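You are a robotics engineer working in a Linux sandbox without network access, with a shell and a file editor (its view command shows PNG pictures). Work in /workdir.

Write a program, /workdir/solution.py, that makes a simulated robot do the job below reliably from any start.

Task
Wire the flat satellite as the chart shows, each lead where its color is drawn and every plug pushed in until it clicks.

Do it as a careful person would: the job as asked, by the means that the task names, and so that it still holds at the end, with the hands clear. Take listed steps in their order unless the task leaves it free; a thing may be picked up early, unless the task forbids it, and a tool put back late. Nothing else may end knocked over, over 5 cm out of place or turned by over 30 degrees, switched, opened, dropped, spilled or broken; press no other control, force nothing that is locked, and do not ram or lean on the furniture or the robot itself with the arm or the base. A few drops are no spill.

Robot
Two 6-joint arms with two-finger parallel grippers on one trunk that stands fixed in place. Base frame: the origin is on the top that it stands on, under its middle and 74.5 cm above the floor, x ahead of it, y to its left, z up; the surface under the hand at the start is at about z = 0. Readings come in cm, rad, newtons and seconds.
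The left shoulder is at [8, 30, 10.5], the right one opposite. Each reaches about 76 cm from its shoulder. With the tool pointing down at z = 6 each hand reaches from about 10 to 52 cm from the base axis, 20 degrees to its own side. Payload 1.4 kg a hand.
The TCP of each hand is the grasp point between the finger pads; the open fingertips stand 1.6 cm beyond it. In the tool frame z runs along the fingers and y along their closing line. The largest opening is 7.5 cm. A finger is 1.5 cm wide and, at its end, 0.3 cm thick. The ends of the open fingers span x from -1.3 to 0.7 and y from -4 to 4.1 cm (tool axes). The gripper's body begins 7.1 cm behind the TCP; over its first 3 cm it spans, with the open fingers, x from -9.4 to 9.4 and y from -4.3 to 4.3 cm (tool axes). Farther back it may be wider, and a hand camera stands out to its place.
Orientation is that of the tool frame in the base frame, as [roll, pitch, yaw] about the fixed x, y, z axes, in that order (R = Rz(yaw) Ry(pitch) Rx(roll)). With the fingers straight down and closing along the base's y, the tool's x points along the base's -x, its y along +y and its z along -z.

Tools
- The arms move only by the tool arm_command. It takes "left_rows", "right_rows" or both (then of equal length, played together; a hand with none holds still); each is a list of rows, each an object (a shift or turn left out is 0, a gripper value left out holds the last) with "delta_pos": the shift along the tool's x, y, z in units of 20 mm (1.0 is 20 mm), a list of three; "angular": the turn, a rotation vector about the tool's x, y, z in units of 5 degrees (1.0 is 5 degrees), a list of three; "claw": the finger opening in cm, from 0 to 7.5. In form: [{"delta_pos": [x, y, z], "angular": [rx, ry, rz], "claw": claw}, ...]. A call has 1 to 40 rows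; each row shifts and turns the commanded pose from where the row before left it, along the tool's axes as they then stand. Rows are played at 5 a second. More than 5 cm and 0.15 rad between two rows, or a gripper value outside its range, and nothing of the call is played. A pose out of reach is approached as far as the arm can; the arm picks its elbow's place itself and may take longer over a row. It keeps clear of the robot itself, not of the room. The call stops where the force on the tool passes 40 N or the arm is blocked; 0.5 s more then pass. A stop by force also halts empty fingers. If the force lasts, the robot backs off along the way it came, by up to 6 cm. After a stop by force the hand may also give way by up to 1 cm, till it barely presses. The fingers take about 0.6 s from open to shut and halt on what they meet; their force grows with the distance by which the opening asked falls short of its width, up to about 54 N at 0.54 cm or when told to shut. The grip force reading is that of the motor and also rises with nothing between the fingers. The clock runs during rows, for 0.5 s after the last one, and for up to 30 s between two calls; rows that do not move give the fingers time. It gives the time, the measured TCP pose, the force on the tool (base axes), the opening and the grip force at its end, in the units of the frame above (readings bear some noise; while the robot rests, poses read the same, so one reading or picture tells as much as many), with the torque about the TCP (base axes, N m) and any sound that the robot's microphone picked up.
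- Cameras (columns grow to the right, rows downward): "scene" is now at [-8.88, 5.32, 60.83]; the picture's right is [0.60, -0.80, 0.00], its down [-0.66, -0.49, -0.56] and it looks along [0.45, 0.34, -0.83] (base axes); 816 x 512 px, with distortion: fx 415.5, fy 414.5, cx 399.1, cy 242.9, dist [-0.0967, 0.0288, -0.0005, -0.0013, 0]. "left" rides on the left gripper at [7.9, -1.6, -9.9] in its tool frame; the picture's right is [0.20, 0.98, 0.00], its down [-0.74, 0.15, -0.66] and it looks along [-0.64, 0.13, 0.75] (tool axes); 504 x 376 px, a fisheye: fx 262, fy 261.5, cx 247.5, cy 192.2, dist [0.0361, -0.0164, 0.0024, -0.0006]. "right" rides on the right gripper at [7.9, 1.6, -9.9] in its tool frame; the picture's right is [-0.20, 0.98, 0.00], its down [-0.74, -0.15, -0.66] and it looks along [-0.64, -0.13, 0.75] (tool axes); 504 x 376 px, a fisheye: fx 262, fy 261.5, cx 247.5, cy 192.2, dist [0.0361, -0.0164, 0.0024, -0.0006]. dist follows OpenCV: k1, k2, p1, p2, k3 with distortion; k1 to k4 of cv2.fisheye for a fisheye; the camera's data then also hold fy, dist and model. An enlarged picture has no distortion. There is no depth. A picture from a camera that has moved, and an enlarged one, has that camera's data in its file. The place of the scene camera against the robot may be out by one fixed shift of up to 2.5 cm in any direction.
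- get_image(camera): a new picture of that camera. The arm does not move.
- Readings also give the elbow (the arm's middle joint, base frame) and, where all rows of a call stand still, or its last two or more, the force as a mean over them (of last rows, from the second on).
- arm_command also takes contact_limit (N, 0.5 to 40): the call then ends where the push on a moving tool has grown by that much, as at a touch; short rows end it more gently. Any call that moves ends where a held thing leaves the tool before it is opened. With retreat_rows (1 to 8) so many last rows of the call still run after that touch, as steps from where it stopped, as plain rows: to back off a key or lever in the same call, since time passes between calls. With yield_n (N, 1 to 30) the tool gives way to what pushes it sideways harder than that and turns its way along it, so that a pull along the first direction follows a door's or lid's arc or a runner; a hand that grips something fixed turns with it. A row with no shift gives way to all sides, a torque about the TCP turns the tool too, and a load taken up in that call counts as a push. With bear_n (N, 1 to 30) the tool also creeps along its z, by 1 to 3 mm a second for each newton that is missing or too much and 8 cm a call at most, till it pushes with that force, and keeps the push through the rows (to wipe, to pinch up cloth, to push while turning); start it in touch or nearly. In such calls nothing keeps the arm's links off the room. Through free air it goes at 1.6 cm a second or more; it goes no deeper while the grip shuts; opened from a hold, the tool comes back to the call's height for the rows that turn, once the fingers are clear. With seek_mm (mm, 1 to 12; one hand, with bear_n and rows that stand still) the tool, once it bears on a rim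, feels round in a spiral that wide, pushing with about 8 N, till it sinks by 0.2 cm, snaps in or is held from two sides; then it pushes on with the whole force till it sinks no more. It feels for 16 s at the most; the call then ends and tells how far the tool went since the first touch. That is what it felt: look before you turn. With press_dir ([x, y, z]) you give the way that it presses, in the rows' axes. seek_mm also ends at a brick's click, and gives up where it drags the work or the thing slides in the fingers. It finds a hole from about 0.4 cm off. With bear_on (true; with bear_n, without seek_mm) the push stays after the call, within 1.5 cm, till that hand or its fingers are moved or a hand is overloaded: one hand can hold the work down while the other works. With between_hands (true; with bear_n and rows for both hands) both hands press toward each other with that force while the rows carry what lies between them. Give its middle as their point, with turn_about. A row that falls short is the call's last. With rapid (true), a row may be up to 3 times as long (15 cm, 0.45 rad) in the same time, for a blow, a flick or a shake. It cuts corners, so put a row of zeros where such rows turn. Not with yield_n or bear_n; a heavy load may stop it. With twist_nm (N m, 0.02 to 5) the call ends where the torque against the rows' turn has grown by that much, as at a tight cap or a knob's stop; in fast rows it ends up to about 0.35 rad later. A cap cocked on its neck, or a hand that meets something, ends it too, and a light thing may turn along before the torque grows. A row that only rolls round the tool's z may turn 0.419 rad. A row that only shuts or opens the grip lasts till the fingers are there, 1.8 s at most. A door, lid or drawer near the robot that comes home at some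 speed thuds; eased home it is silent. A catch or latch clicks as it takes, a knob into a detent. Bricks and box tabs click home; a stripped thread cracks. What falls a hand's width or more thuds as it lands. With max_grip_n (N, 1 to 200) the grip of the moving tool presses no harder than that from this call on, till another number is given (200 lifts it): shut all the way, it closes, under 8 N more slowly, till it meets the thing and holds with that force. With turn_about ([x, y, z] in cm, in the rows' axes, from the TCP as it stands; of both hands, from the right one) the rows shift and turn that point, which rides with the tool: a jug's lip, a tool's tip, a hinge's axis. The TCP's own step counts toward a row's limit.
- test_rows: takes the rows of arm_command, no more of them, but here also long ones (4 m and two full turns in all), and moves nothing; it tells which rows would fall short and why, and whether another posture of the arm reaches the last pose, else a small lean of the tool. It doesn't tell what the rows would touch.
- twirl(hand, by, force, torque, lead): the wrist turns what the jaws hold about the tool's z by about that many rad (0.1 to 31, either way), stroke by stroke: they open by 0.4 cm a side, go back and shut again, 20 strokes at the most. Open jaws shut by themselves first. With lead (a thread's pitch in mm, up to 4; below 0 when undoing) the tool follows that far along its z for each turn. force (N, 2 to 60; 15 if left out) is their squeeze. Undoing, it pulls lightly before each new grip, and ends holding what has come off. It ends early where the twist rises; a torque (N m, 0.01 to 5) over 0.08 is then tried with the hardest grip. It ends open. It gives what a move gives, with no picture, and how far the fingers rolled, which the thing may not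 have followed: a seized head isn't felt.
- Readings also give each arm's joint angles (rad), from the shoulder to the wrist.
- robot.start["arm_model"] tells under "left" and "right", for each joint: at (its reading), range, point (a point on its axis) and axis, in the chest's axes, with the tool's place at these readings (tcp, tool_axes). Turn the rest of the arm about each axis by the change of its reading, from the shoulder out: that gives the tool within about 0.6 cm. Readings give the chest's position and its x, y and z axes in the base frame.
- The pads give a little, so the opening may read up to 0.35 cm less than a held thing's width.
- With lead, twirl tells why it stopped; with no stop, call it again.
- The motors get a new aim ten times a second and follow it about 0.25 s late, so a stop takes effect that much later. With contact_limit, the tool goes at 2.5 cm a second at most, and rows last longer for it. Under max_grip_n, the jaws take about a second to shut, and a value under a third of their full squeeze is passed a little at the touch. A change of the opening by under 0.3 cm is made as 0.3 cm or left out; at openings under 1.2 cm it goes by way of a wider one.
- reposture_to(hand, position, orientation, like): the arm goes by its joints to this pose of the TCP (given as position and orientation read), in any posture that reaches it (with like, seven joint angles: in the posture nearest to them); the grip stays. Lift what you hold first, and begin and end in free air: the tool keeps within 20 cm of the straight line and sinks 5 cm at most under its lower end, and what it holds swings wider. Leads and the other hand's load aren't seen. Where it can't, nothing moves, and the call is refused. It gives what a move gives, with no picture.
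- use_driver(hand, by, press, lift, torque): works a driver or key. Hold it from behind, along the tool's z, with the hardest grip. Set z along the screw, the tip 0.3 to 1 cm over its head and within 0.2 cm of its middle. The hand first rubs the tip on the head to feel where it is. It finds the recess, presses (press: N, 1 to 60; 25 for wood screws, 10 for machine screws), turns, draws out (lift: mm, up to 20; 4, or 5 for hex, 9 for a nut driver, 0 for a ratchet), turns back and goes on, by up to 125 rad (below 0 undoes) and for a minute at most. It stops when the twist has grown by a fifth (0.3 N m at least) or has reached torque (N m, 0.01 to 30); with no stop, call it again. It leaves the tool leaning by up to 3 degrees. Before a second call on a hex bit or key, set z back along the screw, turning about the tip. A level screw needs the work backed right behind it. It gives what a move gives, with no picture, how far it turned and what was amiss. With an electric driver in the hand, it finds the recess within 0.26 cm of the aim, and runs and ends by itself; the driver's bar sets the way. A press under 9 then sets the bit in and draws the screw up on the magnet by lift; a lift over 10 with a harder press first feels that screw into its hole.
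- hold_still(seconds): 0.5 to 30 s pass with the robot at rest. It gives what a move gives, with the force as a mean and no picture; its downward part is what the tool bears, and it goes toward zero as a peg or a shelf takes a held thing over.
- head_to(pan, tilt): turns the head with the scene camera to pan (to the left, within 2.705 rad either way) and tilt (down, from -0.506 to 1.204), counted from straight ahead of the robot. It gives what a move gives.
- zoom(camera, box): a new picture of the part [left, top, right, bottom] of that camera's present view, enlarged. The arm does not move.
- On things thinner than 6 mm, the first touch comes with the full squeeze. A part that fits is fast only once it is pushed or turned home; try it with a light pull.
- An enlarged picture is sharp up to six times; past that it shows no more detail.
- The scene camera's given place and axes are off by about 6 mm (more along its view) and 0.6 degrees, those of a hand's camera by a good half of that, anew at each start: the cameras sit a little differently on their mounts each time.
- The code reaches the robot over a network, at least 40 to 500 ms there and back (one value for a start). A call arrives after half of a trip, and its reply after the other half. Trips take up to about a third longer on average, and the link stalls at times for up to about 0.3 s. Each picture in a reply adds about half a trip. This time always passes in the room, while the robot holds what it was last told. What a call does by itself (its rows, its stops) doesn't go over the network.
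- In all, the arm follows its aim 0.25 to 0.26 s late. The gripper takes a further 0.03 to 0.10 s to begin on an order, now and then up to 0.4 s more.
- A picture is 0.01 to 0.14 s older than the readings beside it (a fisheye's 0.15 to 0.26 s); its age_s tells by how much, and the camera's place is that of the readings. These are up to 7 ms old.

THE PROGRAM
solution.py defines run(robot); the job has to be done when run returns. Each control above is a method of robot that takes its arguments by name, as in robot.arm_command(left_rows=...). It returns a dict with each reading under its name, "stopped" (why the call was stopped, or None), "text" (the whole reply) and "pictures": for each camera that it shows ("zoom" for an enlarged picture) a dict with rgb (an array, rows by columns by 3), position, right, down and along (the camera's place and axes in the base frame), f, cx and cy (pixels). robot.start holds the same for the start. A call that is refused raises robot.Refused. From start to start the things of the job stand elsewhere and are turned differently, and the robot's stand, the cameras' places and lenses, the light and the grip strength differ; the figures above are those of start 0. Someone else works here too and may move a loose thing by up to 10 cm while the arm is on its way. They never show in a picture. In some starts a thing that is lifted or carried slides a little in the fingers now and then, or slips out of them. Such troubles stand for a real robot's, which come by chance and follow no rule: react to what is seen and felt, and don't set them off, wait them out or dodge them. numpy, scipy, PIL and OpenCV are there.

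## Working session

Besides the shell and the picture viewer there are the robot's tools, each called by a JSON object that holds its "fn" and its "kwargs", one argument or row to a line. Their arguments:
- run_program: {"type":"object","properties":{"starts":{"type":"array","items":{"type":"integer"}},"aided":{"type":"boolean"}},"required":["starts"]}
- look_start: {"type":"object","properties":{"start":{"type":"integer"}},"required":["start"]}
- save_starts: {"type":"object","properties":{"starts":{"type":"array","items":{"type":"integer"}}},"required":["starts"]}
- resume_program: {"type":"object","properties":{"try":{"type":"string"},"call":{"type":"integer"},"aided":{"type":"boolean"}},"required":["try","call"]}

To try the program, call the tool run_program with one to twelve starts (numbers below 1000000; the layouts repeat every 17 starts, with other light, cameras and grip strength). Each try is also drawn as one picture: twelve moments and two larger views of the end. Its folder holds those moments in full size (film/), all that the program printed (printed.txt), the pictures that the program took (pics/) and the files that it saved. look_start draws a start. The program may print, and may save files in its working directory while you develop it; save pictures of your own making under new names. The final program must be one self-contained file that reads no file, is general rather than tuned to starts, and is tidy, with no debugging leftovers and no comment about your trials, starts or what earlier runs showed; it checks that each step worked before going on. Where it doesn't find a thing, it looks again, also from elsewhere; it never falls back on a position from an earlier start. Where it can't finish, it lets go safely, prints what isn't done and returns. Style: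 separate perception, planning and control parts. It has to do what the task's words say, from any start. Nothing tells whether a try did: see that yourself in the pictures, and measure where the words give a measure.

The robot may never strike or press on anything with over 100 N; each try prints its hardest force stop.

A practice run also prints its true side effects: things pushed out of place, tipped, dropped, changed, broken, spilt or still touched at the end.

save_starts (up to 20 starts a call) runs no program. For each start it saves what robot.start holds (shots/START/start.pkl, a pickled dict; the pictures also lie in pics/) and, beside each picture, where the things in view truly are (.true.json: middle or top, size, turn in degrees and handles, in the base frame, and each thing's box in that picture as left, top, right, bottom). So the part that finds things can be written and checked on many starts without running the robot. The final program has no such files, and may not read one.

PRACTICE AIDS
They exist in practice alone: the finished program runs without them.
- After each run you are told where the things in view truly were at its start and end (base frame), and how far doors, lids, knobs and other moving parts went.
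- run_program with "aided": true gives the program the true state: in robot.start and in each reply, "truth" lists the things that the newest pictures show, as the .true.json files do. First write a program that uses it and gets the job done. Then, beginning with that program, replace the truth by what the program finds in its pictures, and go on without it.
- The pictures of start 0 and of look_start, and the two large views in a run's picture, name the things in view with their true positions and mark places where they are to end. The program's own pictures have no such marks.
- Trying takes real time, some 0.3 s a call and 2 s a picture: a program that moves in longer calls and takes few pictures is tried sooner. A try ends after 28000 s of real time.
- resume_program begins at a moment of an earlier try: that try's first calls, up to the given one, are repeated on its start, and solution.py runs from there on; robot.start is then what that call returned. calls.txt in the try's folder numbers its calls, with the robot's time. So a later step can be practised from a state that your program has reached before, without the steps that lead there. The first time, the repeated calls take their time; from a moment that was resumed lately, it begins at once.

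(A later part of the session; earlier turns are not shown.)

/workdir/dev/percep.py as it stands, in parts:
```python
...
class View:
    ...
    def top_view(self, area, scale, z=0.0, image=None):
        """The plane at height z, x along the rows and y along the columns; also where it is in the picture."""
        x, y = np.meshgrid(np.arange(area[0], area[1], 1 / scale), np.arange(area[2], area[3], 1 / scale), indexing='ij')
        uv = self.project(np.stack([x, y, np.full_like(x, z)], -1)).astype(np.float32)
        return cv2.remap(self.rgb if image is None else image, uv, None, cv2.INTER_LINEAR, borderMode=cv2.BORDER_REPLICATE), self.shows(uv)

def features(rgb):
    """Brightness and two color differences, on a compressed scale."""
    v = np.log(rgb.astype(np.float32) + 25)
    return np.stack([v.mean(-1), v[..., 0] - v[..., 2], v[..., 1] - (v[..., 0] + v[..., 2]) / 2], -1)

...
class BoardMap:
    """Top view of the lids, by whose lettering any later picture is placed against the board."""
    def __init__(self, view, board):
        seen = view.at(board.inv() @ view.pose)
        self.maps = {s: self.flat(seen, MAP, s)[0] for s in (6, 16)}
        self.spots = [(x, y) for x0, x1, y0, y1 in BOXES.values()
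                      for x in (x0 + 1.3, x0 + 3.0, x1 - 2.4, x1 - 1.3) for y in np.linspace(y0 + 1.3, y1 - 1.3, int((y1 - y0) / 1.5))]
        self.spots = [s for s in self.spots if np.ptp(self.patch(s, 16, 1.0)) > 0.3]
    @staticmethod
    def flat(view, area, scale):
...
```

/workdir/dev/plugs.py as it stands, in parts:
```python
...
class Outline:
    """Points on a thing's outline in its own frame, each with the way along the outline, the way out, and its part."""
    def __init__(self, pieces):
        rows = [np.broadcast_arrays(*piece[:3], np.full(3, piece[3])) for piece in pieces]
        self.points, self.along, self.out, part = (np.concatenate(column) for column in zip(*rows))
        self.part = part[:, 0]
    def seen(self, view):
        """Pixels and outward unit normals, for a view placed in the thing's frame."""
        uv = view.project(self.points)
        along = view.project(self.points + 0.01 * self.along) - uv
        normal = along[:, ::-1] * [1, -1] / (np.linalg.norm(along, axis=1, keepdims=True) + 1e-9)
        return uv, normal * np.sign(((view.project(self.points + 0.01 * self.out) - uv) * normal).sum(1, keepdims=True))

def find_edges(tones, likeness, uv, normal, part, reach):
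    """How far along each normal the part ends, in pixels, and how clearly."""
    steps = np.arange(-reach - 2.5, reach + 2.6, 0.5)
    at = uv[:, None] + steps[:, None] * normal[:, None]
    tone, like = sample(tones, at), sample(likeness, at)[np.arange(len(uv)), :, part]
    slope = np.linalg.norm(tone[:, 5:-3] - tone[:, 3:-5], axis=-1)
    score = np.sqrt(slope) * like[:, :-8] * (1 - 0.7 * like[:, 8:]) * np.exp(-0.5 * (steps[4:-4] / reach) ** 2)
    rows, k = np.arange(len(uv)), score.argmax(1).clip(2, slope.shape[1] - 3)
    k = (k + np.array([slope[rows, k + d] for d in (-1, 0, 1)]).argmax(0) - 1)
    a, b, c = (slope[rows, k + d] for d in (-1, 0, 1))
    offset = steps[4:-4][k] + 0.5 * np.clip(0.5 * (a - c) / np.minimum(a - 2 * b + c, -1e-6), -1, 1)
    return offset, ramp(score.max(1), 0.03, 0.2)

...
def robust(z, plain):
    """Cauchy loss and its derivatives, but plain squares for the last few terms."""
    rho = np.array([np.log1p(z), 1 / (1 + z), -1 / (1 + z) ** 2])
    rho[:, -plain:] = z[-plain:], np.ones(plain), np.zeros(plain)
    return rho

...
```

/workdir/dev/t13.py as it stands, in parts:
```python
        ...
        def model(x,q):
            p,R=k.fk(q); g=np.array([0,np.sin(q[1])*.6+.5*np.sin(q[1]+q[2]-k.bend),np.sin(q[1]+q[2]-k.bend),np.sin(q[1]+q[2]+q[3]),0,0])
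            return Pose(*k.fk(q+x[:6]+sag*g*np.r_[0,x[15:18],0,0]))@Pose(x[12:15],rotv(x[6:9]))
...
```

```bash
cd /workdir; cat runs/009_start8/solution.py; echo; echo -----; cat runs/010_start8/solution.py; cut -c1-230 runs/010_start8/printed.txt | head -50; echo; cut -c1-200 runs/013_start8/printed.txt | head -24
```

```text
import sys; sys.path.insert(0,'/workdir/dev')
from lib import *
def run(robot):
    b=Bot(robot); h='left'; M=map8(); B=pc.Pose([33.9,19.35,3.85],np.eye(3))
    def look():
        p,R=b.pose(h); zoom_at(b,h,p+R@[0,0,2.5],70,hand_cam(b,h)); tshow(b,h,'red')
    for i in range(3):
        p,R=b.pose(h); b.go(h,p+[0,-.5,0.15],R@Ry(np.radians(3)),step=.3); look()
    b.claw(h,0,n=3,max_grip_n=200)
    p,R=b.pose(h); b.go(h,p+[0,0.5,4],R); look()
    c,d=true_plug(b,h,'red'); th=np.arctan2(d[0],d[2]); print('theta',np.degrees(th),d,c)
    R=Rz(0.1)@Ry(-th)@DOWN
    S=B@[0,14,0]
    b.go(h,S+[0,0,4]-R@(c+2.3*d),R,joint=True); B=locate(b,M,h,B); look()
    c,d=true_plug(b,h,'red'); tip=c+2.3*d; print(c,d)
    S=B@[0,14,0]
    b.go(h,S+[0,0,1.2]-R@tip,R); B=locate(b,M,h,B); look()
    S=B@[0,14,0]
    b.go(h,S+[0,0,.5]-R@tip,R); look()
    pd=[float(x) for x in b.pose(h)[1].T@[0,0,-1]]
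    r=b.call('arm_command',left_rows=[{}]*10,bear_n=20,seek_mm=6,press_dir=pd); b.show(h,r,'seek'); print(r['text']); look()

-----
import sys; sys.path.insert(0,'/workdir/dev')
from lib import *
def run(robot):
    b=Bot(robot); h='left'; M=map8(); B=pc.Pose([33.9,19.35,3.85],np.eye(3))
    def look():
        p,R=b.pose(h); zoom_at(b,h,p+R@[0,0,2.5],70,hand_cam(b,h)); tshow(b,h,'red')
    b.claw(h,0,n=3,max_grip_n=200)
    p,R=b.pose(h); b.go(h,p+[0,0.5,4],R); look()
    c,d=true_plug(b,h,'red'); th=np.arctan2(d[0],d[2]); print('theta',np.degrees(th),d,c)
    R=Rz(0.1)@Ry(-th)@DOWN
    S=B@[0,14,0]
    b.go(h,S+[0,0,4]-R@(c+2.3*d),R,joint=True); B=locate(b,M,h,B); look()
    c,d=true_plug(b,h,'red'); tip=c+2.3*d; print(c,d)
    S=B@[0,14,0]
    b.go(h,S+[0,0,1.2]-R@tip,R); B=locate(b,M,h,B); look()
    S=B@[0,14,0]
    b.go(h,S+[0,0,.5]-R@tip,R); look()
    pd=[float(x) for x in b.pose(h)[1].T@[0,0,-1]]
    r=b.call('arm_command',left_rows=[{}]*10,bear_n=20,seek_mm=6,press_dir=pd); b.show(h,r,'seek'); print(r['text']); look()
61.8 claw left at [30.99 37.31  5.71] err [ 0.   -0.02  0.  ] rot [0. 0. 0.] F [-1.3, 1.5, -1.4] w 1.36 g 56.3 q [-0.22 -0.04  2.12  0.99  1.93  1.35]  
63.0  left at [30.92 37.15  9.16] err [-0.07 -0.66 -0.55] rot [-2.81  0.8  -0.29] F [-0.3, -1.1, -2.0] w 1.36 g 56.1 q [-0.24 -0.05  1.99  1.15  1.88  1.32]  
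pic 1 left
     TRUE [30.8, 38.0, 7.7] yaw -11.0 tilt 2 ft [5.4, 10.0] in tool [-0.36  0.09  1.65] tool lean 18.0
theta 19.955848047723848 [ 0.34 -0.01  0.94] [-0.36  0.09  1.65]
66.9  left at [32.79 33.22 11.91] err [-0.22  0.02  0.33] rot [-0.23  0.34  0.59] F [2.0, 0.7, 0.7] w 1.36 g 56.0 q [-0.12 -0.16  1.99  0.97  1.56 -0.01]  
pic 2 left
   board 75 (array([33.83, 19.25,  3.89]), array([-1.09,  0.46, -0.02]))
pic 3 left
     TRUE [33.5, 33.5, 10.5] yaw -94.0 tilt 1 ft [8.2, 12.8] in tool [-0.22  0.2   1.57] tool lean 19.6
[-0.22  0.2   1.57] [0.35 0.01 0.94]
69.5  left at [33.47 32.94  9.4 ] err [ 0.33 -0.01  0.87] rot [-0.04 -1.54 -0.21] F [1.6, 0.0, 2.9] w 1.36 g 56.1 q [-0.11 -0.15  2.09  0.83  1.56 -0.01]  
pic 4 left
   board 68 (array([33.79, 19.32,  3.86]), array([-1.11,  0.55, -0.01]))
pic 5 left
     TRUE [34.3, 33.2, 8.1] yaw -95.0 tilt 2 ft [5.7, 10.4] in tool [-0.32  0.18  1.52] tool lean 21.5
71.9  left at [33.04 32.83  7.67] err [-0.06 -0.2  -0.13] rot [-0.22  0.23 -0.32] F [-2.0, -0.8, 1.4] w 1.36 g 55.4 q [-0.11 -0.13  2.14  0.79  1.56 -0.01]  
pic 6 left
     TRUE [33.8, 33.1, 6.3] yaw -95.0 tilt 1 ft [4.0, 8.6] in tool [-0.27  0.2   1.55] tool lean 19.7
90.0 seek left at [33.29 32.64  7.23] err [ 0.19 -0.39 -0.57] rot [ 1.48  1.31 -0.26] F [-1.8, 3.4, 11.5] w 1.36 g 55.6 q [-0.08 -0.11  2.13  0.79  1.6   0.01]  ['the left tool went since the first touch: [0.23, -0.13, 0.02]']
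time_s: 90.0
left_position: [33.29, 32.64, 7.23]
left_orientation: [3.112, 0.328, -3.056]
left_force: [-1.8, 3.4, 11.5]
left_mean force: [-3.49, -0.27, 10.88]
left_moment: [-0.01, 0.18, -0.03]
left_width: 1.36
left_grip_force: 55.6
left_joint angles: [-0.077, -0.106, 0.0, 2.131, 0.789, 1.602, 0.007]
left_elbow: [5.2, 29.91, 36.81]
right_position: [39.71, -29.56, 12.41]
right_orientation: [3.135, -0.016, -3.142]
right_force: [-0.1, -0.5, 0.0]
right_mean force: [-0.05, 0.03, -0.01]
right_moment: [0.02, 0.03, -0.02]
right_width: 7.5
right_grip_force: 0.1
right_joint angles: [0.009, 0.445, 0.0, 1.286, 1.426, 1.564, 0.009]
right_elbow: [19.28, -29.89, 34.31]
left joints allow a turn about the tool's z of: [2.094, -2.094]
the left tool went since the first touch: [0.23, -0.13, 0.02]
chest position: [-0.01, -0.01, 10.5]
chest axes: [[1.0, 0.0, 0.0001], [0.0, 1.0, 0.0001], [-0.0001, -0.0001, 1.0]]
head pan, tilt: [0.305, 0.857]
pic 7 left
     TRUE [34.0, 33.0, 5.9] yaw -95.0 tilt 4 ft [3.6, 8.3] in tool [-0.27  0.25  1.51] tool lean 18.9

95.5 down left at [32.66 33.34  6.63] err [-0.02  0.    0.24] rot [ 0.02 -0.17  0.  ] F [-1.1, 0.6, 15.9] w 1.36 g 55.8 q [-0.14 -0.13  2.18  0.75  1.53 -0.04]  
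{'stopped': None, 'time_s': 95.5, 'pictures': {}}
96.7 down left at [32.65 33.35  6.24] err [-0.03  0.01  0.15] rot [ 0.03 -0.29  0.  ] F [-2.5, 0.2, 15.3] w 1.36 g 56.1 q [-0.14 -0.13  2.2   0.73  1.53 -0.04]  ['heard: snap']
{'stopped': None, 'time_s': 96.7, 'heard': 'snap', 'pictures': {}}
97.9 down left at [32.65 33.33  6.23] err [-0.03 -0.01  0.44] rot [ 0.03 -0.29  0.  ] F [-3.3, 1.0, 16.8] w 1.36 g 56.0 q [-0.14 -0.13  2.2   0.73  1.53 -0.04]  
{'stopped': None, 'time_s': 97.9, 'pictures': {}}
99.2 down left at [32.65 33.35  6.22] err [-0.03  0.01  0.73] rot [ 0.04 -0.4  -0.  ] F [-3.1, -0.6, 18.2] w 1.36 g 56.1 q [-0.14 -0.13  2.2   0.73  1.53 -0.04]  
{'stopped': None, 'time_s': 99.2, 'pictures': {}}
100.4 down left at [32.64 33.36  6.19] err [-0.04  0.02  1.  ] rot [ 0.06 -0.68  0.  ] F [-4.3, 0.2, 21.6] w 1.36 g 55.8 q [-0.14 -0.14  2.21  0.72  1.53 -0.04]  
{'stopped': None, 'time_s': 100.4, 'pictures': {}}
101.6 down left at [32.61 33.35  6.05] err [-0.07  0.01  1.16] rot [ 0.07 -0.8  -0.  ] F [-5.1, -0.2, 22.6] w 1.36 g 56.2 q [-0.14 -0.14  2.21  0.72  1.53 -0.04]  
{'stopped': None, 'time_s': 101.6, 'pictures': {}}
102.8 down left at [32.61 33.33  5.92] err [-0.07 -0.01  1.33] rot [ 0.07 -0.8  -0.  ] F [-7.0, 1.1, 24.1] w 1.36 g 55.7 q [-0.14 -0.14  2.22  0.71  1.53 -0.04]  
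{'stopped': None, 'time_s': 102.8, 'pictures': {}}
104.0 down left at [32.61 33.35  5.89] err [-0.07  0.01  1.6 ] rot [ 0.08 -0.86 -0.  ] F [-5.9, 0.0, 25.2] w 1.36 g 56.2 q [-0.14 -0.14  2.22  0.71  1.53 -0.04]  
{'stopped': None, 'time_s': 104.0, 'pictures': {}}
pic 1 left
pic 2 left
    B [33.54 19.4   3.21] [-1.09  1.21  0.14] | plug [-0.02  0.02  1.72] th 28.3 [0.76 0.13 1.  ] | tip-socket [-0.57 -0.09 -0.95] on lid [-1.68 -0.34  0.  ] tilt [-6.65 -1.19] ring [-0.09  0.05] 0.49
     TRUE [33.4, 33.5, 4.9] yaw -96.0 tilt 0 ft [2.6, 7.2] in tool [-0.41  0.1   1.2 ] tool lean 20.3
107.8 relax left at [32.67 33.31  6.31] err [-0.01 -0.03 -1.58] rot [ 0.04 -0.4  -0.  ] F [-5.1, -0.2, -1.3] w 1.36 g 55.7 q [-0.14 -0.13  2.2   0.74  1.53 -0.04]  
pic 3 left
    B [33.57 19.31  3.57] [-0.99  0.51  0.09] | plug [ 0.07 -0.01  1.62] th 29.0 [0.72 0.12 1.  ] | tip-socket [-0.75 -0.06 -0.85] on lid [-1.69 -0.28  0.  ] tilt [-8.5  -1.02] ring [-0.08  0.08] 0.48
     TRUE [33.4, 33.5, 4.9] yaw -96.0 tilt 1 ft [2.6, 7.2] in tool [-0.22  0.16  1.58] tool lean 19.9
```

```bash
cd /workdir; cut -c1-200 runs/011_start8/printed.txt | head -80 | sed 's/  */ /g'; cut -c1-230 runs/009_start8/printed.txt | head -40
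```

```text
73.4 left at [32.9 32.9 9.6] err [-0.1 0. -1. ] rot [-0.1 1. 0.1] F [-0.7, -0.2, -3.1] w 1.36 g 55.8 q [-0.1 -0.1 2.1 0.9 1.6 -0. ] 
74.4 cmd [ 4. -4. 4. -6. 6. 8.] got [ 2.9 -1.3 -2.2 1.5 2.6 1.8] tcp mm [-0.1 0. 0.8] [0.1, 0.4, -1.6]
75.4 cmd [ 8. -8. 8. -12. 12. 16.] got [ 4.1 -6.8 -2.8 0.6 6.2 6.7] tcp mm [-0.1 0.5 2.4] [0.9, 0.8, -0.8]
76.4 cmd [ 12. -12. 12. -18. 18. 24.] got [ 5.9 -13. -2.1 -2.9 10. 14.1] tcp mm [0.1 0.8 3.8] [1.2, 0.7, 0.4]
77.4 cmd [ 16. -16. 16. -24. 24. 32.] got [ 8.7 -21.5 -1.1 -9.5 12.8 21.4] tcp mm [1. 0.7 5.8] [3.4, 1.5, 1.1]
78.4 cmd [ 20. -20. 20. -30. 30. 40.] got [ 19.5 -21.1 -1.6 -10. 26.3 33.4] tcp mm [ 1. -0.1 5.8] [2.9, 0.5, 1.1]
79.4 cmd [ 24. -24. 24. -36. 36. 48.] got [ 21.8 -23.3 -1.1 -12.3 26.2 38.3] tcp mm [ 1. -0.5 6.2] [2.4, 1.1, 1.9]
80.6 cmd [ 28. -28. 28. -42. 42. 56.] got [ 24.7 -26.4 1.2 -18.1 34.6 46.5] tcp mm [1.4 0.2 6.5] [5.3, 2.5, 2.0]
81.6 cmd [ 24. -24. 24. -36. 36. 48.] got [ 24.3 -25.2 1. -17.1 34.8 47.1] tcp mm [ 1.6 -0.1 6.3] [3.3, 0.1, 2.1]
82.6 cmd [ 20. -20. 20. -30. 30. 40.] got [ 24.4 -25.5 1.7 -17.5 35. 42.5] tcp mm [ 2. -0.3 6.3] [2.4, 0.3, 2.2]
83.6 cmd [ 16. -16. 16. -24. 24. 32.] got [ 20.9 -25.6 1.5 -16.6 28. 37.4] tcp mm [ 2.2 -0.7 6.4] [0.6, -1.4, -0.5]
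84.6 cmd [ 12. -12. 12. -18. 18. 24.] got [ 18.5 -24.4 0.7 -11.1 26.5 28.7] tcp mm [ 1.5 -0.4 6.2] [-1.7, -0.9, -0.9]
85.6 cmd [ 8. -8. 8. -12. 12. 16.] got [ 10.3 -23.1 -0.3 -9.5 16.3 20. ] tcp mm [1.8 0.1 6.2] [-1.4, -1.0, -1.4]
86.6 cmd [ 4. -4. 4. -6. 6. 8.] got [ 4.1 -20.8 -0.4 -1.9 7.7 7.7] tcp mm [0.3 0.3 5.3] [-2.4, -2.0, -1.6]
87.7 cmd [ 0. -0. 0. -0. 0. 0.] got [ 3.6 -15.5 -3. 4.5 7.5 1.5] tcp mm [-0.2 0.2 4.6] [-2.2, -1.7, -2.8]
88.7 cmd [-4. 4. -4. 6. -6. -8.] got [-1.7 -9.9 -8.6 9.5 0. -5.3] tcp mm [0.5 0.3 4.7] [-3.3, -1.6, -1.8]
89.7 cmd [ -8. 8. -8. 12. -12. -16.] got [ -7.2 -4.4 -14.2 18.8 -8.9 -11.6] tcp mm [0.1 0.2 4.6] [-1.5, -1.7, -2.4]
90.7 cmd [-12. 12. -12. 18. -18. -24.] got [-11.5 -5.8 -13.1 17.6 -18.2 -27. ] tcp mm [0.6 0.1 4.8] [-1.6, -0.9, -1.6]
91.7 cmd [-16. 16. -16. 24. -24. -32.] got [-10.9 1.1 -20.8 28.4 -17.2 -31.3] tcp mm [ 0.4 -0.2 4.9] [-4.5, -1.0, -1.8]
92.7 cmd [-20. 20. -20. 30. -30. -40.] got [-14.2 4.1 -24.4 34.4 -23.6 -36.4] tcp mm [ 0.3 -0.6 5.1] [-4.2, -1.4, -3.0]
93.7 cmd [-24. 24. -24. 36. -36. -48.] got [-18.6 10.3 -32.4 44.7 -30.7 -44.5] tcp mm [ 0.3 -0.7 5.5] [-5.6, -1.7, -2.5]
94.7 cmd [-28. 28. -28. 42. -42. -56.] got [-22.8 15.7 -34.7 49.2 -38.4 -51.6] tcp mm [ 0.3 -0.9 4.7] [-3.2, -1.3, -2.1]
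95.7 cmd [-24. 24. -24. 36. -36. -48.] got [-21.2 14.1 -33.5 47.5 -36.7 -52. ] tcp mm [-0.1 -0.7 4.8] [-1.3, -0.2, -1.4]
96.7 cmd [-20. 20. -20. 30. -30. -40.] got [-18.5 14.1 -32.7 46.5 -35. -46.4] tcp mm [-0.4 -1. 4.6] [-0.5, 0.8, -1.5]
97.7 cmd [-16. 16. -16. 24. -24. -32.] got [-20.2 14.2 -33.3 45. -36.4 -44.3] tcp mm [-0.3 -0.4 4.7] [1.1, 1.4, 0.3]
98.7 cmd [-12. 12. -12. 18. -18. -24.] got [-11.9 8.6 -33. 37.3 -22.3 -32.3] tcp mm [ 1.1 -0.2 6.2] [4.2, 1.6, 2.1]
99.7 cmd [ -8. 8. -8. 12. -12. -16.] got [-12.7 5.1 -30.4 33.3 -23.8 -30.1] tcp mm [0.9 0.1 6.4] [3.0, 0.9, 0.8]
100.7 cmd [-4. 4. -4. 6. -6. -8.] got [ -8.7 2. -25. 24.5 -16.2 -21.6] tcp mm [1.2 0.3 5.9] [2.6, 0.5, 0.1]
101.7 cmd [ 0. -0. 0. -0. 0. 0.] got [ -6.2 1.3 -24.9 19.9 -12.9 -17.2] tcp mm [1.8 0.5 6.1] [2.1, 0.9, 1.0]
hold
103.8 cmd [ 0. -0. 0. -0. 0. 0.] got [ -5.9 0.9 -24.1 19.6 -12.8 -16.9] tcp mm [1.7 0.4 6. ] [1.6, 0.3, 0.0]
105.8 cmd [ 0. -0. 0. -0. 0. 0.] got [ -5.9 0.9 -24.1 19.6 -12.8 -16.9] tcp mm [1.7 0.4 6. ] [2.6, 1.4, -0.4]
dither
110.0 cmd [ 0. -0. 0. -0. 0. 0.] got [ 0.1 -8.2 -9.6 13.8 -2.3 -6.5] tcp mm [-0.7 -0.2 4.3] [-2.0, 0.1, -2.1]
dither
114.2 cmd [ 4. -4. 4. -6. 6. 8.] got [ 1.8 -12.1 -9.5 7.6 2.1 0.9] tcp mm [0.4 0.3 5.4] [-0.4, -0.2, -0.3]
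dither
118.4 cmd [-4. 4. -4. 6. -6. -8.] got [ -4. -6.6 -15.8 16.5 -4.7 -10.4] tcp mm [0.7 0.4 5.7] [0.2, -0.2, -0.4]
dither
122.6 cmd [ 2. -2. 2. -3. 3. 4.] got [ -1.6 -8.6 -13.6 7.2 -2.7 -7.1] tcp mm [1.7 0.7 5.8] [-0.6, -0.1, -1.3]
dither
126.8 cmd [ 0. -0. 0. -0. 0. 0.] got [ -0.3 -13.3 -11.2 12.5 -0.6 -6.9] tcp mm [0. 0.3 6.1] [-3.3, -0.1, -3.0]
dither
131.0 cmd [ 8. -8. 8. -12. 12. 16.] got [ 7.8 -20. -2.3 2.3 9. 11.2] tcp mm [-0.5 -0.3 5.5] [-0.1, 0.1, -0.5]
dither
135.2 cmd [ 0. -0. 0. -0. 0. 0.] got [ -3.6 -11.2 -11.5 16.8 -1.9 -8.1] tcp mm [-1. 0.9 5.5] [-0.5, 0.5, -0.9]
fast dither
138.2 cmd [ 0. -0. 0. -0. 0. 0.] got [ -1.4 -9.9 -11.5 10.4 -2.6 -4.1] tcp mm [0.6 0.2 5.4] [-1.8, 0.0, -1.6]
fast dither
141.2 cmd [ 4. -4. 4. -6. 6. 8.] got [ 3.2 -13.6 -8. 8.6 2.9 3.1] tcp mm [-0.2 -0.1 5.3] [0.5, 1.0, -0.5]
fast dither
144.2 cmd [-4. 4. -4. 6. -6. -8.] got [ -4.6 -7.9 -13.5 15.7 -10.8 -10.9] tcp mm [ 0.4 -0.5 5.4] [0.0, -0.1, -0.8]
fast dither
147.2 cmd [ 2. -2. 2. -3. 3. 4.] got [ 2.6 -14.3 -7.4 8.7 1.7 -0.3] tcp mm [-0.2 -0.2 5.4] [0.6, -0.2, -1.1]
fast dither
150.2 cmd [ 0. -0. 0. -0. 0. 0.] got [ -2.1 -7.9 -13.2 10.1 -3.2 -2.9] tcp mm [1.1 0.3 5.4] [-2.7, -0.1, -2.6]
fast dither
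153.2 cmd [ 8. -8. 8. -12. 12. 16.] got [ 12.4 -19.6 -1.7 0.3 12.5 15.5] tcp mm [-0.1 -1.1 5.3] [-0.1, 1.0, -0.1]
fast dither
156.2 cmd [ 0. -0. 0. -0. 0. 0.] got [ 3.4 -8.7 -8.7 10.4 -2.6 -1.5] tcp mm [ 0. -1.3 4.3] [-0.5, 0.2, -1.3]
one way
158.2 cmd [ 0. -0. 0. -0. 0. 0.] got [ -2. 2.1 -25.4 21.5 -5.9 -8.5] tcp mm [1.6 0.1 6. ] [2.8, 0.1, 1.1]
one way
160.2 cmd [ 4. -4. 4. -6. 6. 8.] got [ 1.4 -0.4 -22.7 17.1 -1.6 1.4] tcp mm [ 1.6 -0.1 5.9] [5.9, 0.9, 2.6]
one way
162.2 cmd [-4. 4. -4. 6. -6. -8.] got [ -8. 1. -24.4 23.8 -14.4 -19. ] tcp mm [1.2 0.3 6. ] [3.5, 1.4, 1.3]
one way
164.3 cmd [ 2. -2. 2. -3. 3. 4.] got [ -3.2 -4.6 -17. 14.7 -6.8 -7.7] tcp mm [0.8 0.4 5.5] [3.6, 1.1, 1.7]
one way
166.3 cmd [ 0. -0. 0. -0. 0. 0.] got [ -5.3 -0.4 -23. 19.6 -10.4 -9.7] tcp mm [1.4 0.3 6. ] [2.5, 0.8, 1.7]
one way
168.3 cmd [ 8. -8. 8. -12. 12. 16.] got [ 2.2 -7.5 -14.7 6.2 2.6 2.2] tcp mm [1.7 0.8 5.8] [2.1, 1.2, 1.0]
one way
170.3 cmd [ 0. -0. 0. -0. 0. 0.] got [ -5.3 -4.3 -19.6 17.2 -11.7 -13.5] tcp mm [1.1 0.2 6.1] [1.1, 0.3, 0.5]
59.7  left at [30.97 37.36  5.71] err [ 0.03 -0.24 -0.05] rot [ 0.37 -0.15 -0.2 ] F [0.2, 1.5, -1.0] w 1.46 g 5.5 q [-0.22 -0.04  2.12  0.99  1.93  1.35]  
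pic 1 left
     TRUE [30.9, 38.5, 4.3] yaw -11.0 tilt 0 ft [2.0, 6.6] in tool [-0.56  0.05  1.73] tool lean 21.0
61.3  left at [30.97 36.93  5.91] err [0.   0.07 0.05] rot [-0.09 -0.21  0.43] F [-2.8, 1.2, -1.8] w 1.46 g 5.4 q [-0.24 -0.04  2.11  1.    1.88  1.34]  
pic 2 left
     TRUE [30.9, 38.4, 4.4] yaw -11.0 tilt 9 ft [2.0, 6.8] in tool [-0.94  0.04  1.89] tool lean 17.9
63.0  left at [30.99 36.1   6.09] err [ 0.02 -0.33  0.03] rot [-0.78 -0.19 -0.28] F [-3.7, -0.1, -0.5] w 1.46 g 4.9 q [-0.25 -0.04  2.1   1.02  1.81  1.33]  
pic 3 left
     TRUE [30.9, 38.0, 4.6] yaw -9.0 tilt 33 ft [2.2, 7.0] in tool [-1.48  0.07  1.91] tool lean 14.1
64.8 claw left at [31.06 35.89  6.11] err [ 0.09 -0.54  0.05] rot [-1.47 -0.2  -0.39] F [-3.4, 0.7, -1.6] w 1.34 g 56.0 q [-0.25 -0.04  2.1   1.03  1.8   1.33]  
66.0  left at [30.88 35.83  9.64] err [-0.18 -0.56 -0.47] rot [-1.56  1.46 -0.36] F [-0.5, -2.1, -1.9] w 1.34 g 55.4 q [-0.26 -0.04  1.96  1.2   1.78  1.31]  
pic 4 left
     TRUE [30.8, 37.6, 8.1] yaw -10.0 tilt 36 ft [5.7, 10.5] in tool [-1.42  0.03  1.87] tool lean 11.9
theta 47.34751981882564 [0.73 0.09 0.68] [-1.42  0.03  1.87]
70.1  left at [31.58 33.23 10.88] err [-0.02  0.34  0.51] rot [-0.37 -0.37  0.9 ] F [2.5, 2.1, 2.9] w 1.34 g 55.7 q [-0.14 -0.66  2.51  0.46  1.55 -0.01]  
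pic 5 left
   board 64 (array([33.64, 19.27,  3.91]), array([-0.92,  0.38, -0.61]))
pic 6 left
     TRUE [33.6, 33.7, 10.8] yaw -86.0 tilt 71 ft [9.2, 12.4] in tool [-1.33  0.23  1.58] tool lean 47.7
[-1.33  0.23  1.58] [ 0.88  0.05 -0.48]
72.7  left at [34.09 32.84  6.06] err [ 0.15 -0.1   0.35] rot [-0.05 -0.96 -0.81] F [1.6, 1.6, 3.0] w 1.34 g 56.4 q [-0.11 -0.5   2.65  0.15  1.55 -0.01]  
pic 7 left
   board 22 (array([33.63, 19.44,  3.78]), array([-0.98,  0.67, -0.74]))
pic 8 left
     TRUE [36.2, 33.2, 6.0] yaw -88.0 tilt 72 ft [4.5, 7.6] in tool [-1.37  0.18  1.63] tool lean 48.3
75.1  left at [34.1  32.97  4.95] err [ 0.14 -0.14  0.08] rot [-0.   -0.15 -0.56] F [-0.5, -0.6, 4.2] w 1.34 g 55.8 q [-0.11 -0.46  2.67  0.11  1.55 -0.01]  
pic 9 left
     TRUE [36.2, 33.2, 4.9] yaw -88.0 tilt 71 ft [3.3, 6.5] in tool [-1.39  0.04  1.59] tool lean 47.5
87.5 seek left at [37.53 33.34  3.56] err [ 3.57  0.23 -1.31] rot [  1.6  -13.07  -0.82] F [-0.9, 0.1, 1.6] w 1.34 g 56.0 q [-0.11 -0.32  2.83 -0.43  1.55 -0.02] stopped in row 10 (left hand): it sank and bears again, or is held f
time_s: 87.5
left_position: [37.53, 33.34, 3.56]
left_orientation: [3.128, 1.056, -3.067]
left_force: [-0.9, 0.1, 1.6]
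left_mean force: [-4.5, -0.71, 10.91]
left_moment: [-0.01, -0.07, -0.01]
left_width: 1.34
left_grip_force: 56.0
left_joint angles: [-0.113, -0.318, 0.0, 2.834, -0.431, 1.552, -0.019]
left_elbow: [-0.19, 29.3, 35.58]
right_position: [39.71, -29.55, 12.41]
```

```bash
cd /workdir; cat runs/007_start8/solution.py; cut -c1-200 runs/007_start8/printed.txt | grep -v ^pic | sed 's/  */ /g' | tail -22; echo ----; cat runs/008_start8/solution.py; cut -c1-200 runs/008_start8/printed.txt | grep -v ^pic| sed 's/  */ /g' | head -30
```

```text
import sys; sys.path.insert(0,'/workdir/dev')
from lib import *
def run(robot):
    b=Bot(robot); h='left'
    def look():
        p,R=b.pose(h); zoom_at(b,h,p+R@[0,0,1],70,hand_cam(b,h)); tshow(b,h,'red')
    b.claw(h,0,n=6,max_grip_n=3)
    yaw=0.45; G=np.array([0,0,.7]); L=2.9; A=52
    Rf=lambda a: Rz(yaw)@Ry(-np.radians(a))@DOWN
    tip=np.array([34,44,0.])
    def P(a,psi,dz=0,dx=0):
        psi=np.radians(psi); g=tip+Rz(yaw)@np.array([L*np.sin(psi)+dx,0,L*np.cos(psi)+0.4*np.sin(abs(psi))+dz]); return g-Rf(a)@G
    b.go(h,P(A,38,4,1),Rf(A),joint=True)
    b.go(h,P(A,38,0.5),Rf(A)); look()
    b.cmd[h]=b.pose(h)
    for dx,dz in ((-1,-.4),(-2,-.7),(-3,-1.0),(-4,-1.2),(-5,-1.4)):
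        b.go(h,P(A,38,dz,dx),Rf(A),frm='cmd',step=.3); look()
38.5 claw left at [28.08 43.54 7.72] err [0.01 0.05 0.14] rot [ 0.4 -0.06 -0.12] F [-1.5, 0.0, -2.0] w 1.44 g 7.7 q [-0.45 0.12 1.9 1.15 1.57 -0.61] 
41.3 left at [36.25 45.1 7.41] err [0.24 0.13 0.45] rot [ 0.58 0.81 -0.23] F [3.7, 1.1, 1.2] w 1.44 g 7.2 q [-0.46 -0.28 2.5 0.02 1.57 -0.02] 
42.5 left at [35.17 44.61 4.02] err [0.06 0.07 0.56] rot [ 0.49 -1.13 0.36] F [1.5, -0.4, 3.1] w 1.44 g 6.9 q [-0.47 -0.27 2.67 -0.18 1.56 -0.01] 
 TRUE [35.2, 44.6, 3.3] yaw -65.0 tilt 38 ft [1.0, 5.6] in tool [ 0.56 -0.02 0.45] tool lean 53.2
45.7 left at [34.52 44.26 2.76] err [0.31 0.16 0.2 ] rot [ 0.04 -0.77 0.22] F [1.0, -0.5, 2.3] w 1.46 g 5.9 q [-0.47 -0.26 2.72 -0.24 1.55 -0.01] 
 TRUE [34.6, 44.3, 2.0] yaw -65.0 tilt 39 ft [-0.3, 4.3] in tool [0.55 0. 0.53] tool lean 52.7
47.8 left at [34.14 44.06 2.73] err [0.83 0.39 0.47] rot [ 0.45 -1.59 0.21] F [4.0, 1.5, 1.3] w 1.46 g 6.2 q [-0.47 -0.28 2.74 -0.26 1.55 -0.01] 
 TRUE [34.2, 44.1, 2.0] yaw -65.0 tilt 38 ft [-0.3, 4.3] in tool [0.55 0.01 0.49] tool lean 53.6
49.8 left at [33.51 43.73 2.73] err [1.1 0.5 0.77] rot [ 0.88 -2.47 0.21] F [3.7, 1.9, 1.9] w 1.46 g 6.1 q [-0.47 -0.32 2.78 -0.28 1.55 -0.01] 
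 TRUE [33.6, 43.8, 2.0] yaw -65.0 tilt 38 ft [-0.3, 4.3] in tool [0.53 0.03 0.51] tool lean 54.6
51.9 left at [32.68 43.32 2.71] err [1.17 0.52 0.95] rot [ 1. -2.86 0.23] F [3.9, 0.6, 0.8] w 1.46 g 5.7 q [-0.47 -0.37 2.82 -0.27 1.55 -0.01] 
 TRUE [32.8, 43.4, 2.0] yaw -65.0 tilt 37 ft [-0.3, 4.3] in tool [0.5 0.02 0.52] tool lean 55.0
53.9 left at [32. 42.97 2.72] err [1.39 0.61 1.16] rot [ 1.2 -3.33 0.19] F [3.8, 1.3, 1.3] w 1.46 g 5.5 q [-0.47 -0.42 2.85 -0.26 1.55 -0.01] 
 TRUE [32.1, 43.0, 2.0] yaw -65.0 tilt 37 ft [-0.3, 4.3] in tool [ 0.54 -0.01 0.49] tool lean 55.5
----
import sys; sys.path.insert(0,'/workdir/dev')
from lib import *
def run(robot):
    b=Bot(robot); h='left'; M=map8(); B=pc.Pose([33.9,19.35,3.85],np.eye(3))
    def look():
        p,R=b.pose(h); zoom_at(b,h,p+R@[0,0,1],70,hand_cam(b,h)); tshow(b,h,'red')
    b.claw(h,0,n=6,max_grip_n=4)
    yaw=np.pi/2; G=np.array([0,0,.6]); L=2.9
    Rf=lambda a: Rz(yaw)@Ry(-np.radians(a))@DOWN
    def P(a,psi,dz=0,dx=0):
        tip=B@[-2.5,18.2,-0.9]
        psi=np.radians(psi); g=tip+Rz(yaw)@np.array([L*np.sin(psi)+0.4*np.cos(psi)+dx,0,L*np.cos(psi)-0.4*np.sin(psi)+dz]); return g-Rf(a)@G
    b.go(h,P(30,60,4,1.5),Rf(30),joint=True); B=locate(b,M,h,B)
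    b.go(h,P(30,60,0,1),Rf(30)); B=locate(b,M,h,B); look()
    b.cmd[h]=b.pose(h)
    for a,psi,dx in ((30,60,0),(30,45,-.3),(30,30,-.5),(25,15,-.6),(20,0,-.6),(20,-15,-.6)):
        b.go(h,P(a,psi,0,dx),Rf(a),frm='cmd',step=.3); look()
    b.claw(h,0,n=6,max_grip_n=200); look()
    b.go(h,b.pose(h)[0]+[0,0.5,3]); look()
38.7 claw left at [28.08 43.54 7.72] err [0.01 0.05 0.14] rot [ 0.4 -0.06 -0.12] F [-1.5, 0.0, -2.0] w 1.44 g 7.7 q [-0.45 0.12 1.9 1.15 1.57 -0.61] 
42.7 left at [31.62 41.46 9. ] err [ 0.22 -0. 0.43] rot [-0.09 0.18 0.03] F [1.3, 1.4, 0.0] w 1.44 g 7.2 q [-0.27 -0.05 2.02 1.03 2.07 1.27] 
 board 0 None
44.4 left at [31.55 41.04 5.24] err [0.15 0.08 0.67] rot [ 0.2 -0.87 -0. ] F [-0.4, 0.7, 3.4] w 1.44 g 7.1 q [-0.25 -0.04 2.16 0.86 2.08 1.28] 
 board 7 (array([33.77, 19.75, 3.84]), array([-0.54, 0.02, 0.61]))
 TRUE [31.4, 41.1, 4.4] yaw -1.0 tilt 60 ft [2.6, 6.2] in tool [0.37 0.16 0.75] tool lean 30.2
47.6 left at [31.06 40.38 4.13] err [-0.02 0.06 -0.26] rot [-0.09 -0.28 -0.17] F [0.5, 1.3, 1.1] w 1.44 g 7.5 q [-0.23 -0.04 2.21 0.84 2.08 1.3 ] 
 TRUE [30.9, 40.4, 3.3] yaw -1.0 tilt 61 ft [1.5, 5.1] in tool [0.4 0.16 0.73] tool lean 29.9
49.6 left at [30.92 39.88 4.17] err [-0.16 0.24 -0.88] rot [0.42 0.18 0.15] F [-3.7, 2.1, -3.0] w 1.44 g 7.3 q [-0.21 -0.04 2.2 0.86 2.09 1.33] 
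 TRUE [30.8, 39.9, 3.3] yaw -1.0 tilt 60 ft [1.5, 5.2] in tool [0.42 0.12 0.76] tool lean 30.4
51.7 left at [30.78 39.71 4.68] err [-0.3 0.81 -0.92] rot [1.91 0.63 0.76] F [-0.4, 4.4, -4.3] w 1.46 g 7.2 q [-0.18 -0.04 2.19 0.9 2.12 1.37] 
 TRUE [30.7, 39.8, 3.8] yaw 0.0 tilt 56 ft [1.9, 5.7] in tool [0.39 0.07 0.8 ] tool lean 31.9
54.0 left at [30.82 39.28 5.3 ] err [-0.26 1.09 -0.71] rot [3.7 0.71 0.97] F [0.0, 1.3, -1.4] w 1.46 g 5.0 q [-0.2 -0.04 2.15 0.94 2.06 1.36] 
 TRUE [30.7, 39.6, 4.3] yaw -2.0 tilt 45 ft [2.1, 6.5] in tool [0.2 0.1 1.03] tool lean 28.7
55.9 left at [30.84 38.84 5.63] err [-0.24 1.34 -0.6 ] rot [4.4 0.49 1.09] F [0.0, 1.6, -0.9] w 1.47 g 5.4 q [-0.24 -0.04 2.13 0.96 1.99 1.33] 
 TRUE [30.7, 39.3, 4.5] yaw -6.0 tilt 35 ft [2.1, 6.8] in tool [0.05 0.12 1.22] tool lean 24.4
57.8 left at [30.91 38.12 5.59] err [-0.17 1.38 -0.64] rot [3.6 0.48 0.8 ] F [-1.9, 3.8, -1.3] w 1.46 g 5.6 q [-0.21 -0.04 2.13 0.97 1.98 1.35] 
 TRUE [30.8, 38.9, 4.3] yaw -11.0 tilt 19 ft [1.9, 6.8] in tool [-0.2 0.09 1.5 ] tool lean 23.6
60.2 claw left at [30.92 38.08 5.6 ] err [-0.16 1.34 -0.63] rot [3.6 0.48 0.8 ] F [-2.4, 3.6, -1.9] w 1.36 g 55.9 q [-0.21 -0.04 2.13 0.97 1.98 1.35] 
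 TRUE [30.8, 38.8, 4.3] yaw -11.0 tilt 18 ft [1.9, 6.8] in tool [-0.14 0.1 1.48] tool lean 23.6
61.9 left at [30.89 37.55 8.11] err [-0.03 -1.03 -0.49] rot [-2.69 0.48 -0.54] F [-0.6, -2.6, -2.9] w 1.36 g 56.2 q [-0.27 -0.06 2.04 1.09 1.86 1.28] 
 TRUE [30.8, 37.9, 6.7] yaw -12.0 tilt 24 ft [4.3, 9.2] in tool [0.09 0.08 1.45] tool lean 17.3
```

```bash
mkdir -p /workdir/src && cd /workdir/src && cat > a_geometry.py <<'EOF'
"""Wires the flat satellite as its chart shows.

Each plug is picked up lying, tipped upright against the side of a box, steered over its socket by the
hand camera and pushed in until it clicks. Lengths are in cm, angles in rad, forces in N.
"""
import copy
import itertools

import cv2
import numpy as np
from scipy.optimize import least_squares
from scipy.spatial.transform import Rotation

# ======================================================================================================
# The things of the job, and geometry
# ======================================================================================================

# Board frame: origin in the COMPUTER LINK socket on the lids, x to the back, y to the left.
# The sockets are listed as the chart draws them: back row, then front row, each from left to right.
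SOCKETS = {
    'POWER BAT': (11.6, 15.5), 'POWER A': (11.6, 10.5), 'POWER B': (11.6, 5.5),
    'RADIO POWER': (11.6, -4.2), 'RADIO LINK': (11.6, -9.8), 'BATTERY OUT': (0, 14),
    'COMPUTER POWER': (0, 5), 'COMPUTER LINK': (0, 0), 'COMPUTER SUN': (0, -5), 'SENSOR OUT': (0, -13.5)}
BOXES = {
    'POWER': (6.6, 14.0, 2.8, 18.2), 'RADIO': (6.6, 14.0, -13.0, -1.0), 'BATTERY': (-5.0, 2.4, 9.8, 18.2),
    'COMPUTER': (-5.0, 2.4, -7.7, 7.7), 'SENSOR': (-5.0, 2.4, -17.0, -10.0)}
LID_COLORS = {'POWER': (190, 125, 35), 'RADIO': (200, 200, 205), 'BATTERY': (40, 130, 135),
              'COMPUTER': (45, 45, 48), 'SENSOR': (110, 112, 120)}
LID_Z, RING_RADIUS = 3.6, 1.05
BOARD_AREA = (-7.0, 16.0, -19.0, 20.0)
CHART_FOOT, CHART_LEAN, CHART_HEIGHT, CHART_HALF_WIDTH = 16.0, 0.6, 27.0, 22.0

# Plug frame: origin in the middle of the colored body, z toward the pin.
BODY_R, BODY_END, PIN_R, PIN_END = 0.74, 1.3, 0.395, 2.3
RELIEF_R, RELIEF_END = (0.43, 0.29), -2.3
# Hue range in degrees and least saturation of each lead color.
HUES = {'red': (-14, 10.5, 0.45), 'orange': (11, 25, 0.45), 'yellow': (38, 60, 0.45),
        'green': (112, 160, 0.33), 'blue': (203, 235, 0.42)}

# One finger near its end, in the tool frame; y counts outward from its pad.
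FINGER = np.array([[0.6, 0, 1.6], [-0.5, 0, 1.6], [-2.7, 0, -1], [0.6, 0, -1],
                   [0.6, 0.24, 1.6], [-0.5, 0.24, 1.6], [-2.7, 0.8, -1], [0.6, 0.75, -1]])
UP = np.array([0.0, 0.0, 1.0])
DOWN = np.diag([-1.0, 1.0, -1.0])


def unit(v):
    return np.asarray(v, float) / np.linalg.norm(v)


def rotv(v):
    return cv2.Rodrigues(np.asarray(v, float))[0]


def rvec(R):
    return Rotation.from_matrix(R).as_rotvec()


def Rx(a):
    return rotv([a, 0, 0])


def Ry(a):
    return rotv([0, a, 0])


def Rz(a):
    return rotv([0, 0, a])


def heading(v):
    return np.arctan2(v[1], v[0])


def wrap(angle):
    return (angle + np.pi) % (2 * np.pi) - np.pi


class Pose:
    """A frame; `a @ b` takes a pose or points given in it to the outer frame."""

    def __init__(self, p, R=np.eye(3)):
        self.p, self.R = np.array(p, float), np.array(R, float)

    def __matmul__(self, other):
        if isinstance(other, Pose):
            return Pose(self.p + self.R @ other.p, self.R @ other.R)
        return np.asarray(other, float) @ self.R.T + self.p

    def inv(self):
        return Pose(-self.R.T @ self.p, self.R.T)

    def moved(self, shift):
        return Pose(self.p + shift, self.R)

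    def toward(self, other, share):
        return Pose(self.p + share * (other.p - self.p), self.R @ rotv(share * rvec(self.R.T @ other.R)))

    def apart(self, other):
        """Distance and angle to another pose."""
        return np.linalg.norm(self.p - other.p), np.linalg.norm(rvec(self.R.T @ other.R))


def plug_pose(middle, yaw, rise=0.0):
    """A plug whose pin points along the yaw, and above the level by the rise."""
    return Pose(middle, Rz(yaw) @ Ry(np.pi / 2 - rise))


def socket_point(name, height=0.0):
    return np.array([*SOCKETS[name], height])


class Kinematics:
    """One arm, from the robot's own model of it."""
    JOINTS = [0, 1, 3, 4, 5, 6]

    def __init__(self, model, chest):
        self.at, self.range, axes, points = (np.array(model[key])[self.JOINTS] for key in ('at', 'range', 'axis', 'point'))
        self.axes, self.points = axes / np.linalg.norm(axes, axis=1, keepdims=True), points + chest
        self.tool = Pose(np.add(model['tcp'], chest), Rotation.from_matrix(np.transpose(model['tool_axes'])).as_matrix())
        base, shoulder, elbow, bend, side, roll = self.points
        wrist = side + self.axes[4] * ((roll - side) @ self.axes[4])
        self.sign, self.base = np.sign(self.axes[0, 2]), base[:2]
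        self.shoulder = np.array([np.linalg.norm((shoulder - base)[:2]), shoulder[2]])
        self.lengths = np.linalg.norm([elbow - shoulder, bend - elbow, wrist - bend], axis=1)
        forearm = (bend - elbow) @ Rz(self.sign * self.at[0])
        self.crook = self.at[1] + self.at[2] - np.arctan2(forearm[0], forearm[2])
        self.wrist = self.tool.inv() @ wrist

    def pose(self, joints):
        pose = self.tool
        for point, axis, angle in zip(self.points[::-1], self.axes[::-1], (joints - self.at)[::-1]):
            turn = rotv(axis * angle)
            pose = Pose(point - turn @ point, turn) @ pose
        return pose

    def joints(self, pose):
        """Joint angles for a tool pose, limits aside; NaN where it is too far."""
        wrist = pose @ self.wrist
        azimuth = heading(wrist[:2] - self.base)
        R = Rz(-azimuth) @ pose.R
        pitch, side = np.arctan2(R[0, 2], R[2, 2]) % (2 * np.pi), np.arcsin(np.clip(R[1, 2], -1, 1))
        roll = heading((Ry(pitch - np.pi) @ Rx(side) @ DOWN).T @ R[:, 0])
        upper, fore, link = self.lengths
        out, up = [np.linalg.norm(wrist[:2] - self.base), wrist[2]] - self.shoulder - link * np.array([np.sin(pitch), np.cos(pitch)])
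        cosine = (out ** 2 + up ** 2 - upper ** 2 - fore ** 2) / (2 * upper * fore)
        bend = np.arccos(cosine) if abs(cosine) < 0.98 else np.nan
        shoulder = np.arctan2(out, up) - np.arctan2(fore * np.sin(bend), upper + fore * np.cos(bend))
        elbow = bend + self.crook
        return np.array([self.sign * azimuth, shoulder, elbow, pitch - shoulder - elbow, np.pi / 2 - self.sign * side, self.sign * roll])

    def margin(self, joints):
        """How far the joints are from their nearest limit."""
        return np.nan_to_num(np.min([joints - self.range[:, 0], self.range[:, 1] - joints]), nan=-1.0)
EOF
cat > b_perception.py <<'EOF'


# ======================================================================================================
# Perception
# ======================================================================================================

class View:
    """A picture with its camera."""

    def __init__(self, picture):
        self.rgb = np.ascontiguousarray(picture['rgb'])
        axes = np.array([picture[key] for key in ('right', 'down', 'along')], float).T
        self.pose = Pose(picture['position'], Rotation.from_matrix(axes).as_matrix())
        self.f = np.array([picture['f'], picture.get('fy', picture['f'])], float)
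        self.c = np.array([picture['cx'], picture['cy']], float)
        self.model, self.dist = picture.get('model'), np.array(picture.get('dist', []), float)
        self.size = np.array(self.rgb.shape[1::-1])

    def at(self, pose):
        other = copy.copy(self)
        other.pose = pose
        return other

    def within(self, frame):
        """The same view, with its camera given in that frame."""
        return self.at(frame.inv() @ self.pose)

    def project(self, points):
        local = (np.asarray(points, float) - self.pose.p) @ self.pose.R
        xy, z = local[..., :2], local[..., 2:]
        if self.model == 'fisheye':
            r = np.linalg.norm(xy, axis=-1, keepdims=True) + 1e-9
            angle = np.minimum(np.arctan2(r, z), 1.6)
            return self.c + self.f * xy / r * angle * np.polyval(np.r_[self.dist[::-1], 1], angle ** 2)
        xy = np.clip(xy / np.maximum(z, 1e-3), -2, 2)
        if self.model:
            k1, k2, p1, p2, k3 = self.dist
            x, y = xy[..., 0], xy[..., 1]
            r2 = x * x + y * y
            gain = 1 + r2 * (k1 + r2 * (k2 + r2 * k3))
            xy = np.stack([x * gain + 2 * p1 * x * y + p2 * (r2 + 2 * x * x), y * gain + p1 * (r2 + 2 * y * y) + 2 * p2 * x * y], -1)
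        return self.c + self.f * xy

    def rays(self, pixels):
        pixels = np.asarray(pixels, float)
        flat = ((pixels - self.c) / self.f).reshape(-1, 1, 2)
        if self.model == 'fisheye':
            flat = cv2.fisheye.undistortPoints(flat, np.eye(3), self.dist)
        elif self.model:
            flat = cv2.undistortPoints(flat, np.eye(3), self.dist)
        rays = np.concatenate([flat.reshape(pixels.shape), np.ones(pixels.shape[:-1] + (1,))], -1) @ self.pose.R.T
        return rays / np.linalg.norm(rays, axis=-1, keepdims=True)

    def on_plane(self, pixels, z):
        rays = self.rays(pixels)
        return self.pose.p + rays * (z - self.pose.p[2]) / np.minimum(rays[..., 2:], -1e-3)

    def shows(self, pixels, margin=0):
        return np.all((pixels >= margin) & (pixels <= self.size - 1 - margin), axis=-1)

    def top_view(self, area, scale, z=0.0):
        """The plane at height z, x along the rows and y along the columns; also where it is in the picture."""
        x, y = np.meshgrid(np.arange(area[0], area[1], 1 / scale), np.arange(area[2], area[3], 1 / scale), indexing='ij')
        pixels = self.project(np.stack([x, y, np.full_like(x, z)], -1))
        return sample(self.rgb, pixels), self.shows(pixels)


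def sample(image, pixels):
    flat = np.asarray(pixels, np.float32).reshape(-1, pixels.shape[-2], 2)
    values = cv2.remap(image, flat, None, cv2.INTER_LINEAR, borderMode=cv2.BORDER_REPLICATE)
    return values.reshape(pixels.shape[:-1] + image.shape[2:])


def blur(image, sigma):
    return cv2.GaussianBlur(image, (0, 0), sigma)


def ramp(value, low, high):
    return np.clip((value - low) / (high - low), 0, 1)


def tones(rgb):
    """Brightness and two color differences, on a compressed scale."""
    v = np.log(rgb.astype(np.float32) + 25)
    return np.stack([v.mean(-1), v[..., 0] - v[..., 2], v[..., 1] - (v[..., 0] + v[..., 2]) / 2], -1)


def color_match(rgb, color):
    hue, saturation, value = np.moveaxis(cv2.cvtColor(rgb.astype(np.float32) / 255, cv2.COLOR_RGB2HSV), -1, 0)
    low, high, least = HUES[color]
    off = np.abs((hue - (low + high) / 2 + 180) % 360 - 180) - (high - low) / 2
    return (ramp(-off, -2, 2) * ramp(saturation, least - 0.1, least + 0.05) * ramp(value, 0.03, 0.07)).astype(np.float32)


def darkness(rgb):
    value = rgb.max(-1).astype(np.float32)
    return ramp(value / np.percentile(value, 80), 0.65, 0.35)


def subpixel_peak(score):
    """Row and column of the highest score, and that score; 0 where it lies on the rim."""
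    _, peak, _, (col, row) = cv2.minMaxLoc(score)
    at = np.array([row, col], float)
    if not (0 < row < score.shape[0] - 1 and 0 < col < score.shape[1] - 1):
        return at, 0.0
    for k, (a, b, c) in enumerate((score[row - 1:row + 2, col], score[row, col - 1:col + 2])):
        at[k] += 0.5 * (a - c) / min(a - 2 * b + c, -1e-9)
    return at, peak


def thick_spots(match):
    """Pixels in the middle of the patches of a color and the patches' half widths there, thickest first."""
    mask = cv2.morphologyEx((match > 0.5).astype(np.uint8), cv2.MORPH_CLOSE, np.ones((3, 3), np.uint8))
    half = blur(cv2.distanceTransform(mask, cv2.DIST_L2, 5), 1.0)
    rows, cols = np.nonzero((half >= cv2.dilate(half, np.ones((5, 5), np.uint8))) & (half > 1.5))
    order = np.argsort(-half[rows, cols])
    return np.c_[cols, rows][order].astype(float), half[rows, cols][order] + 0.3


# ------------------------------------------------------------------------------------------ the board

def find_board(view):
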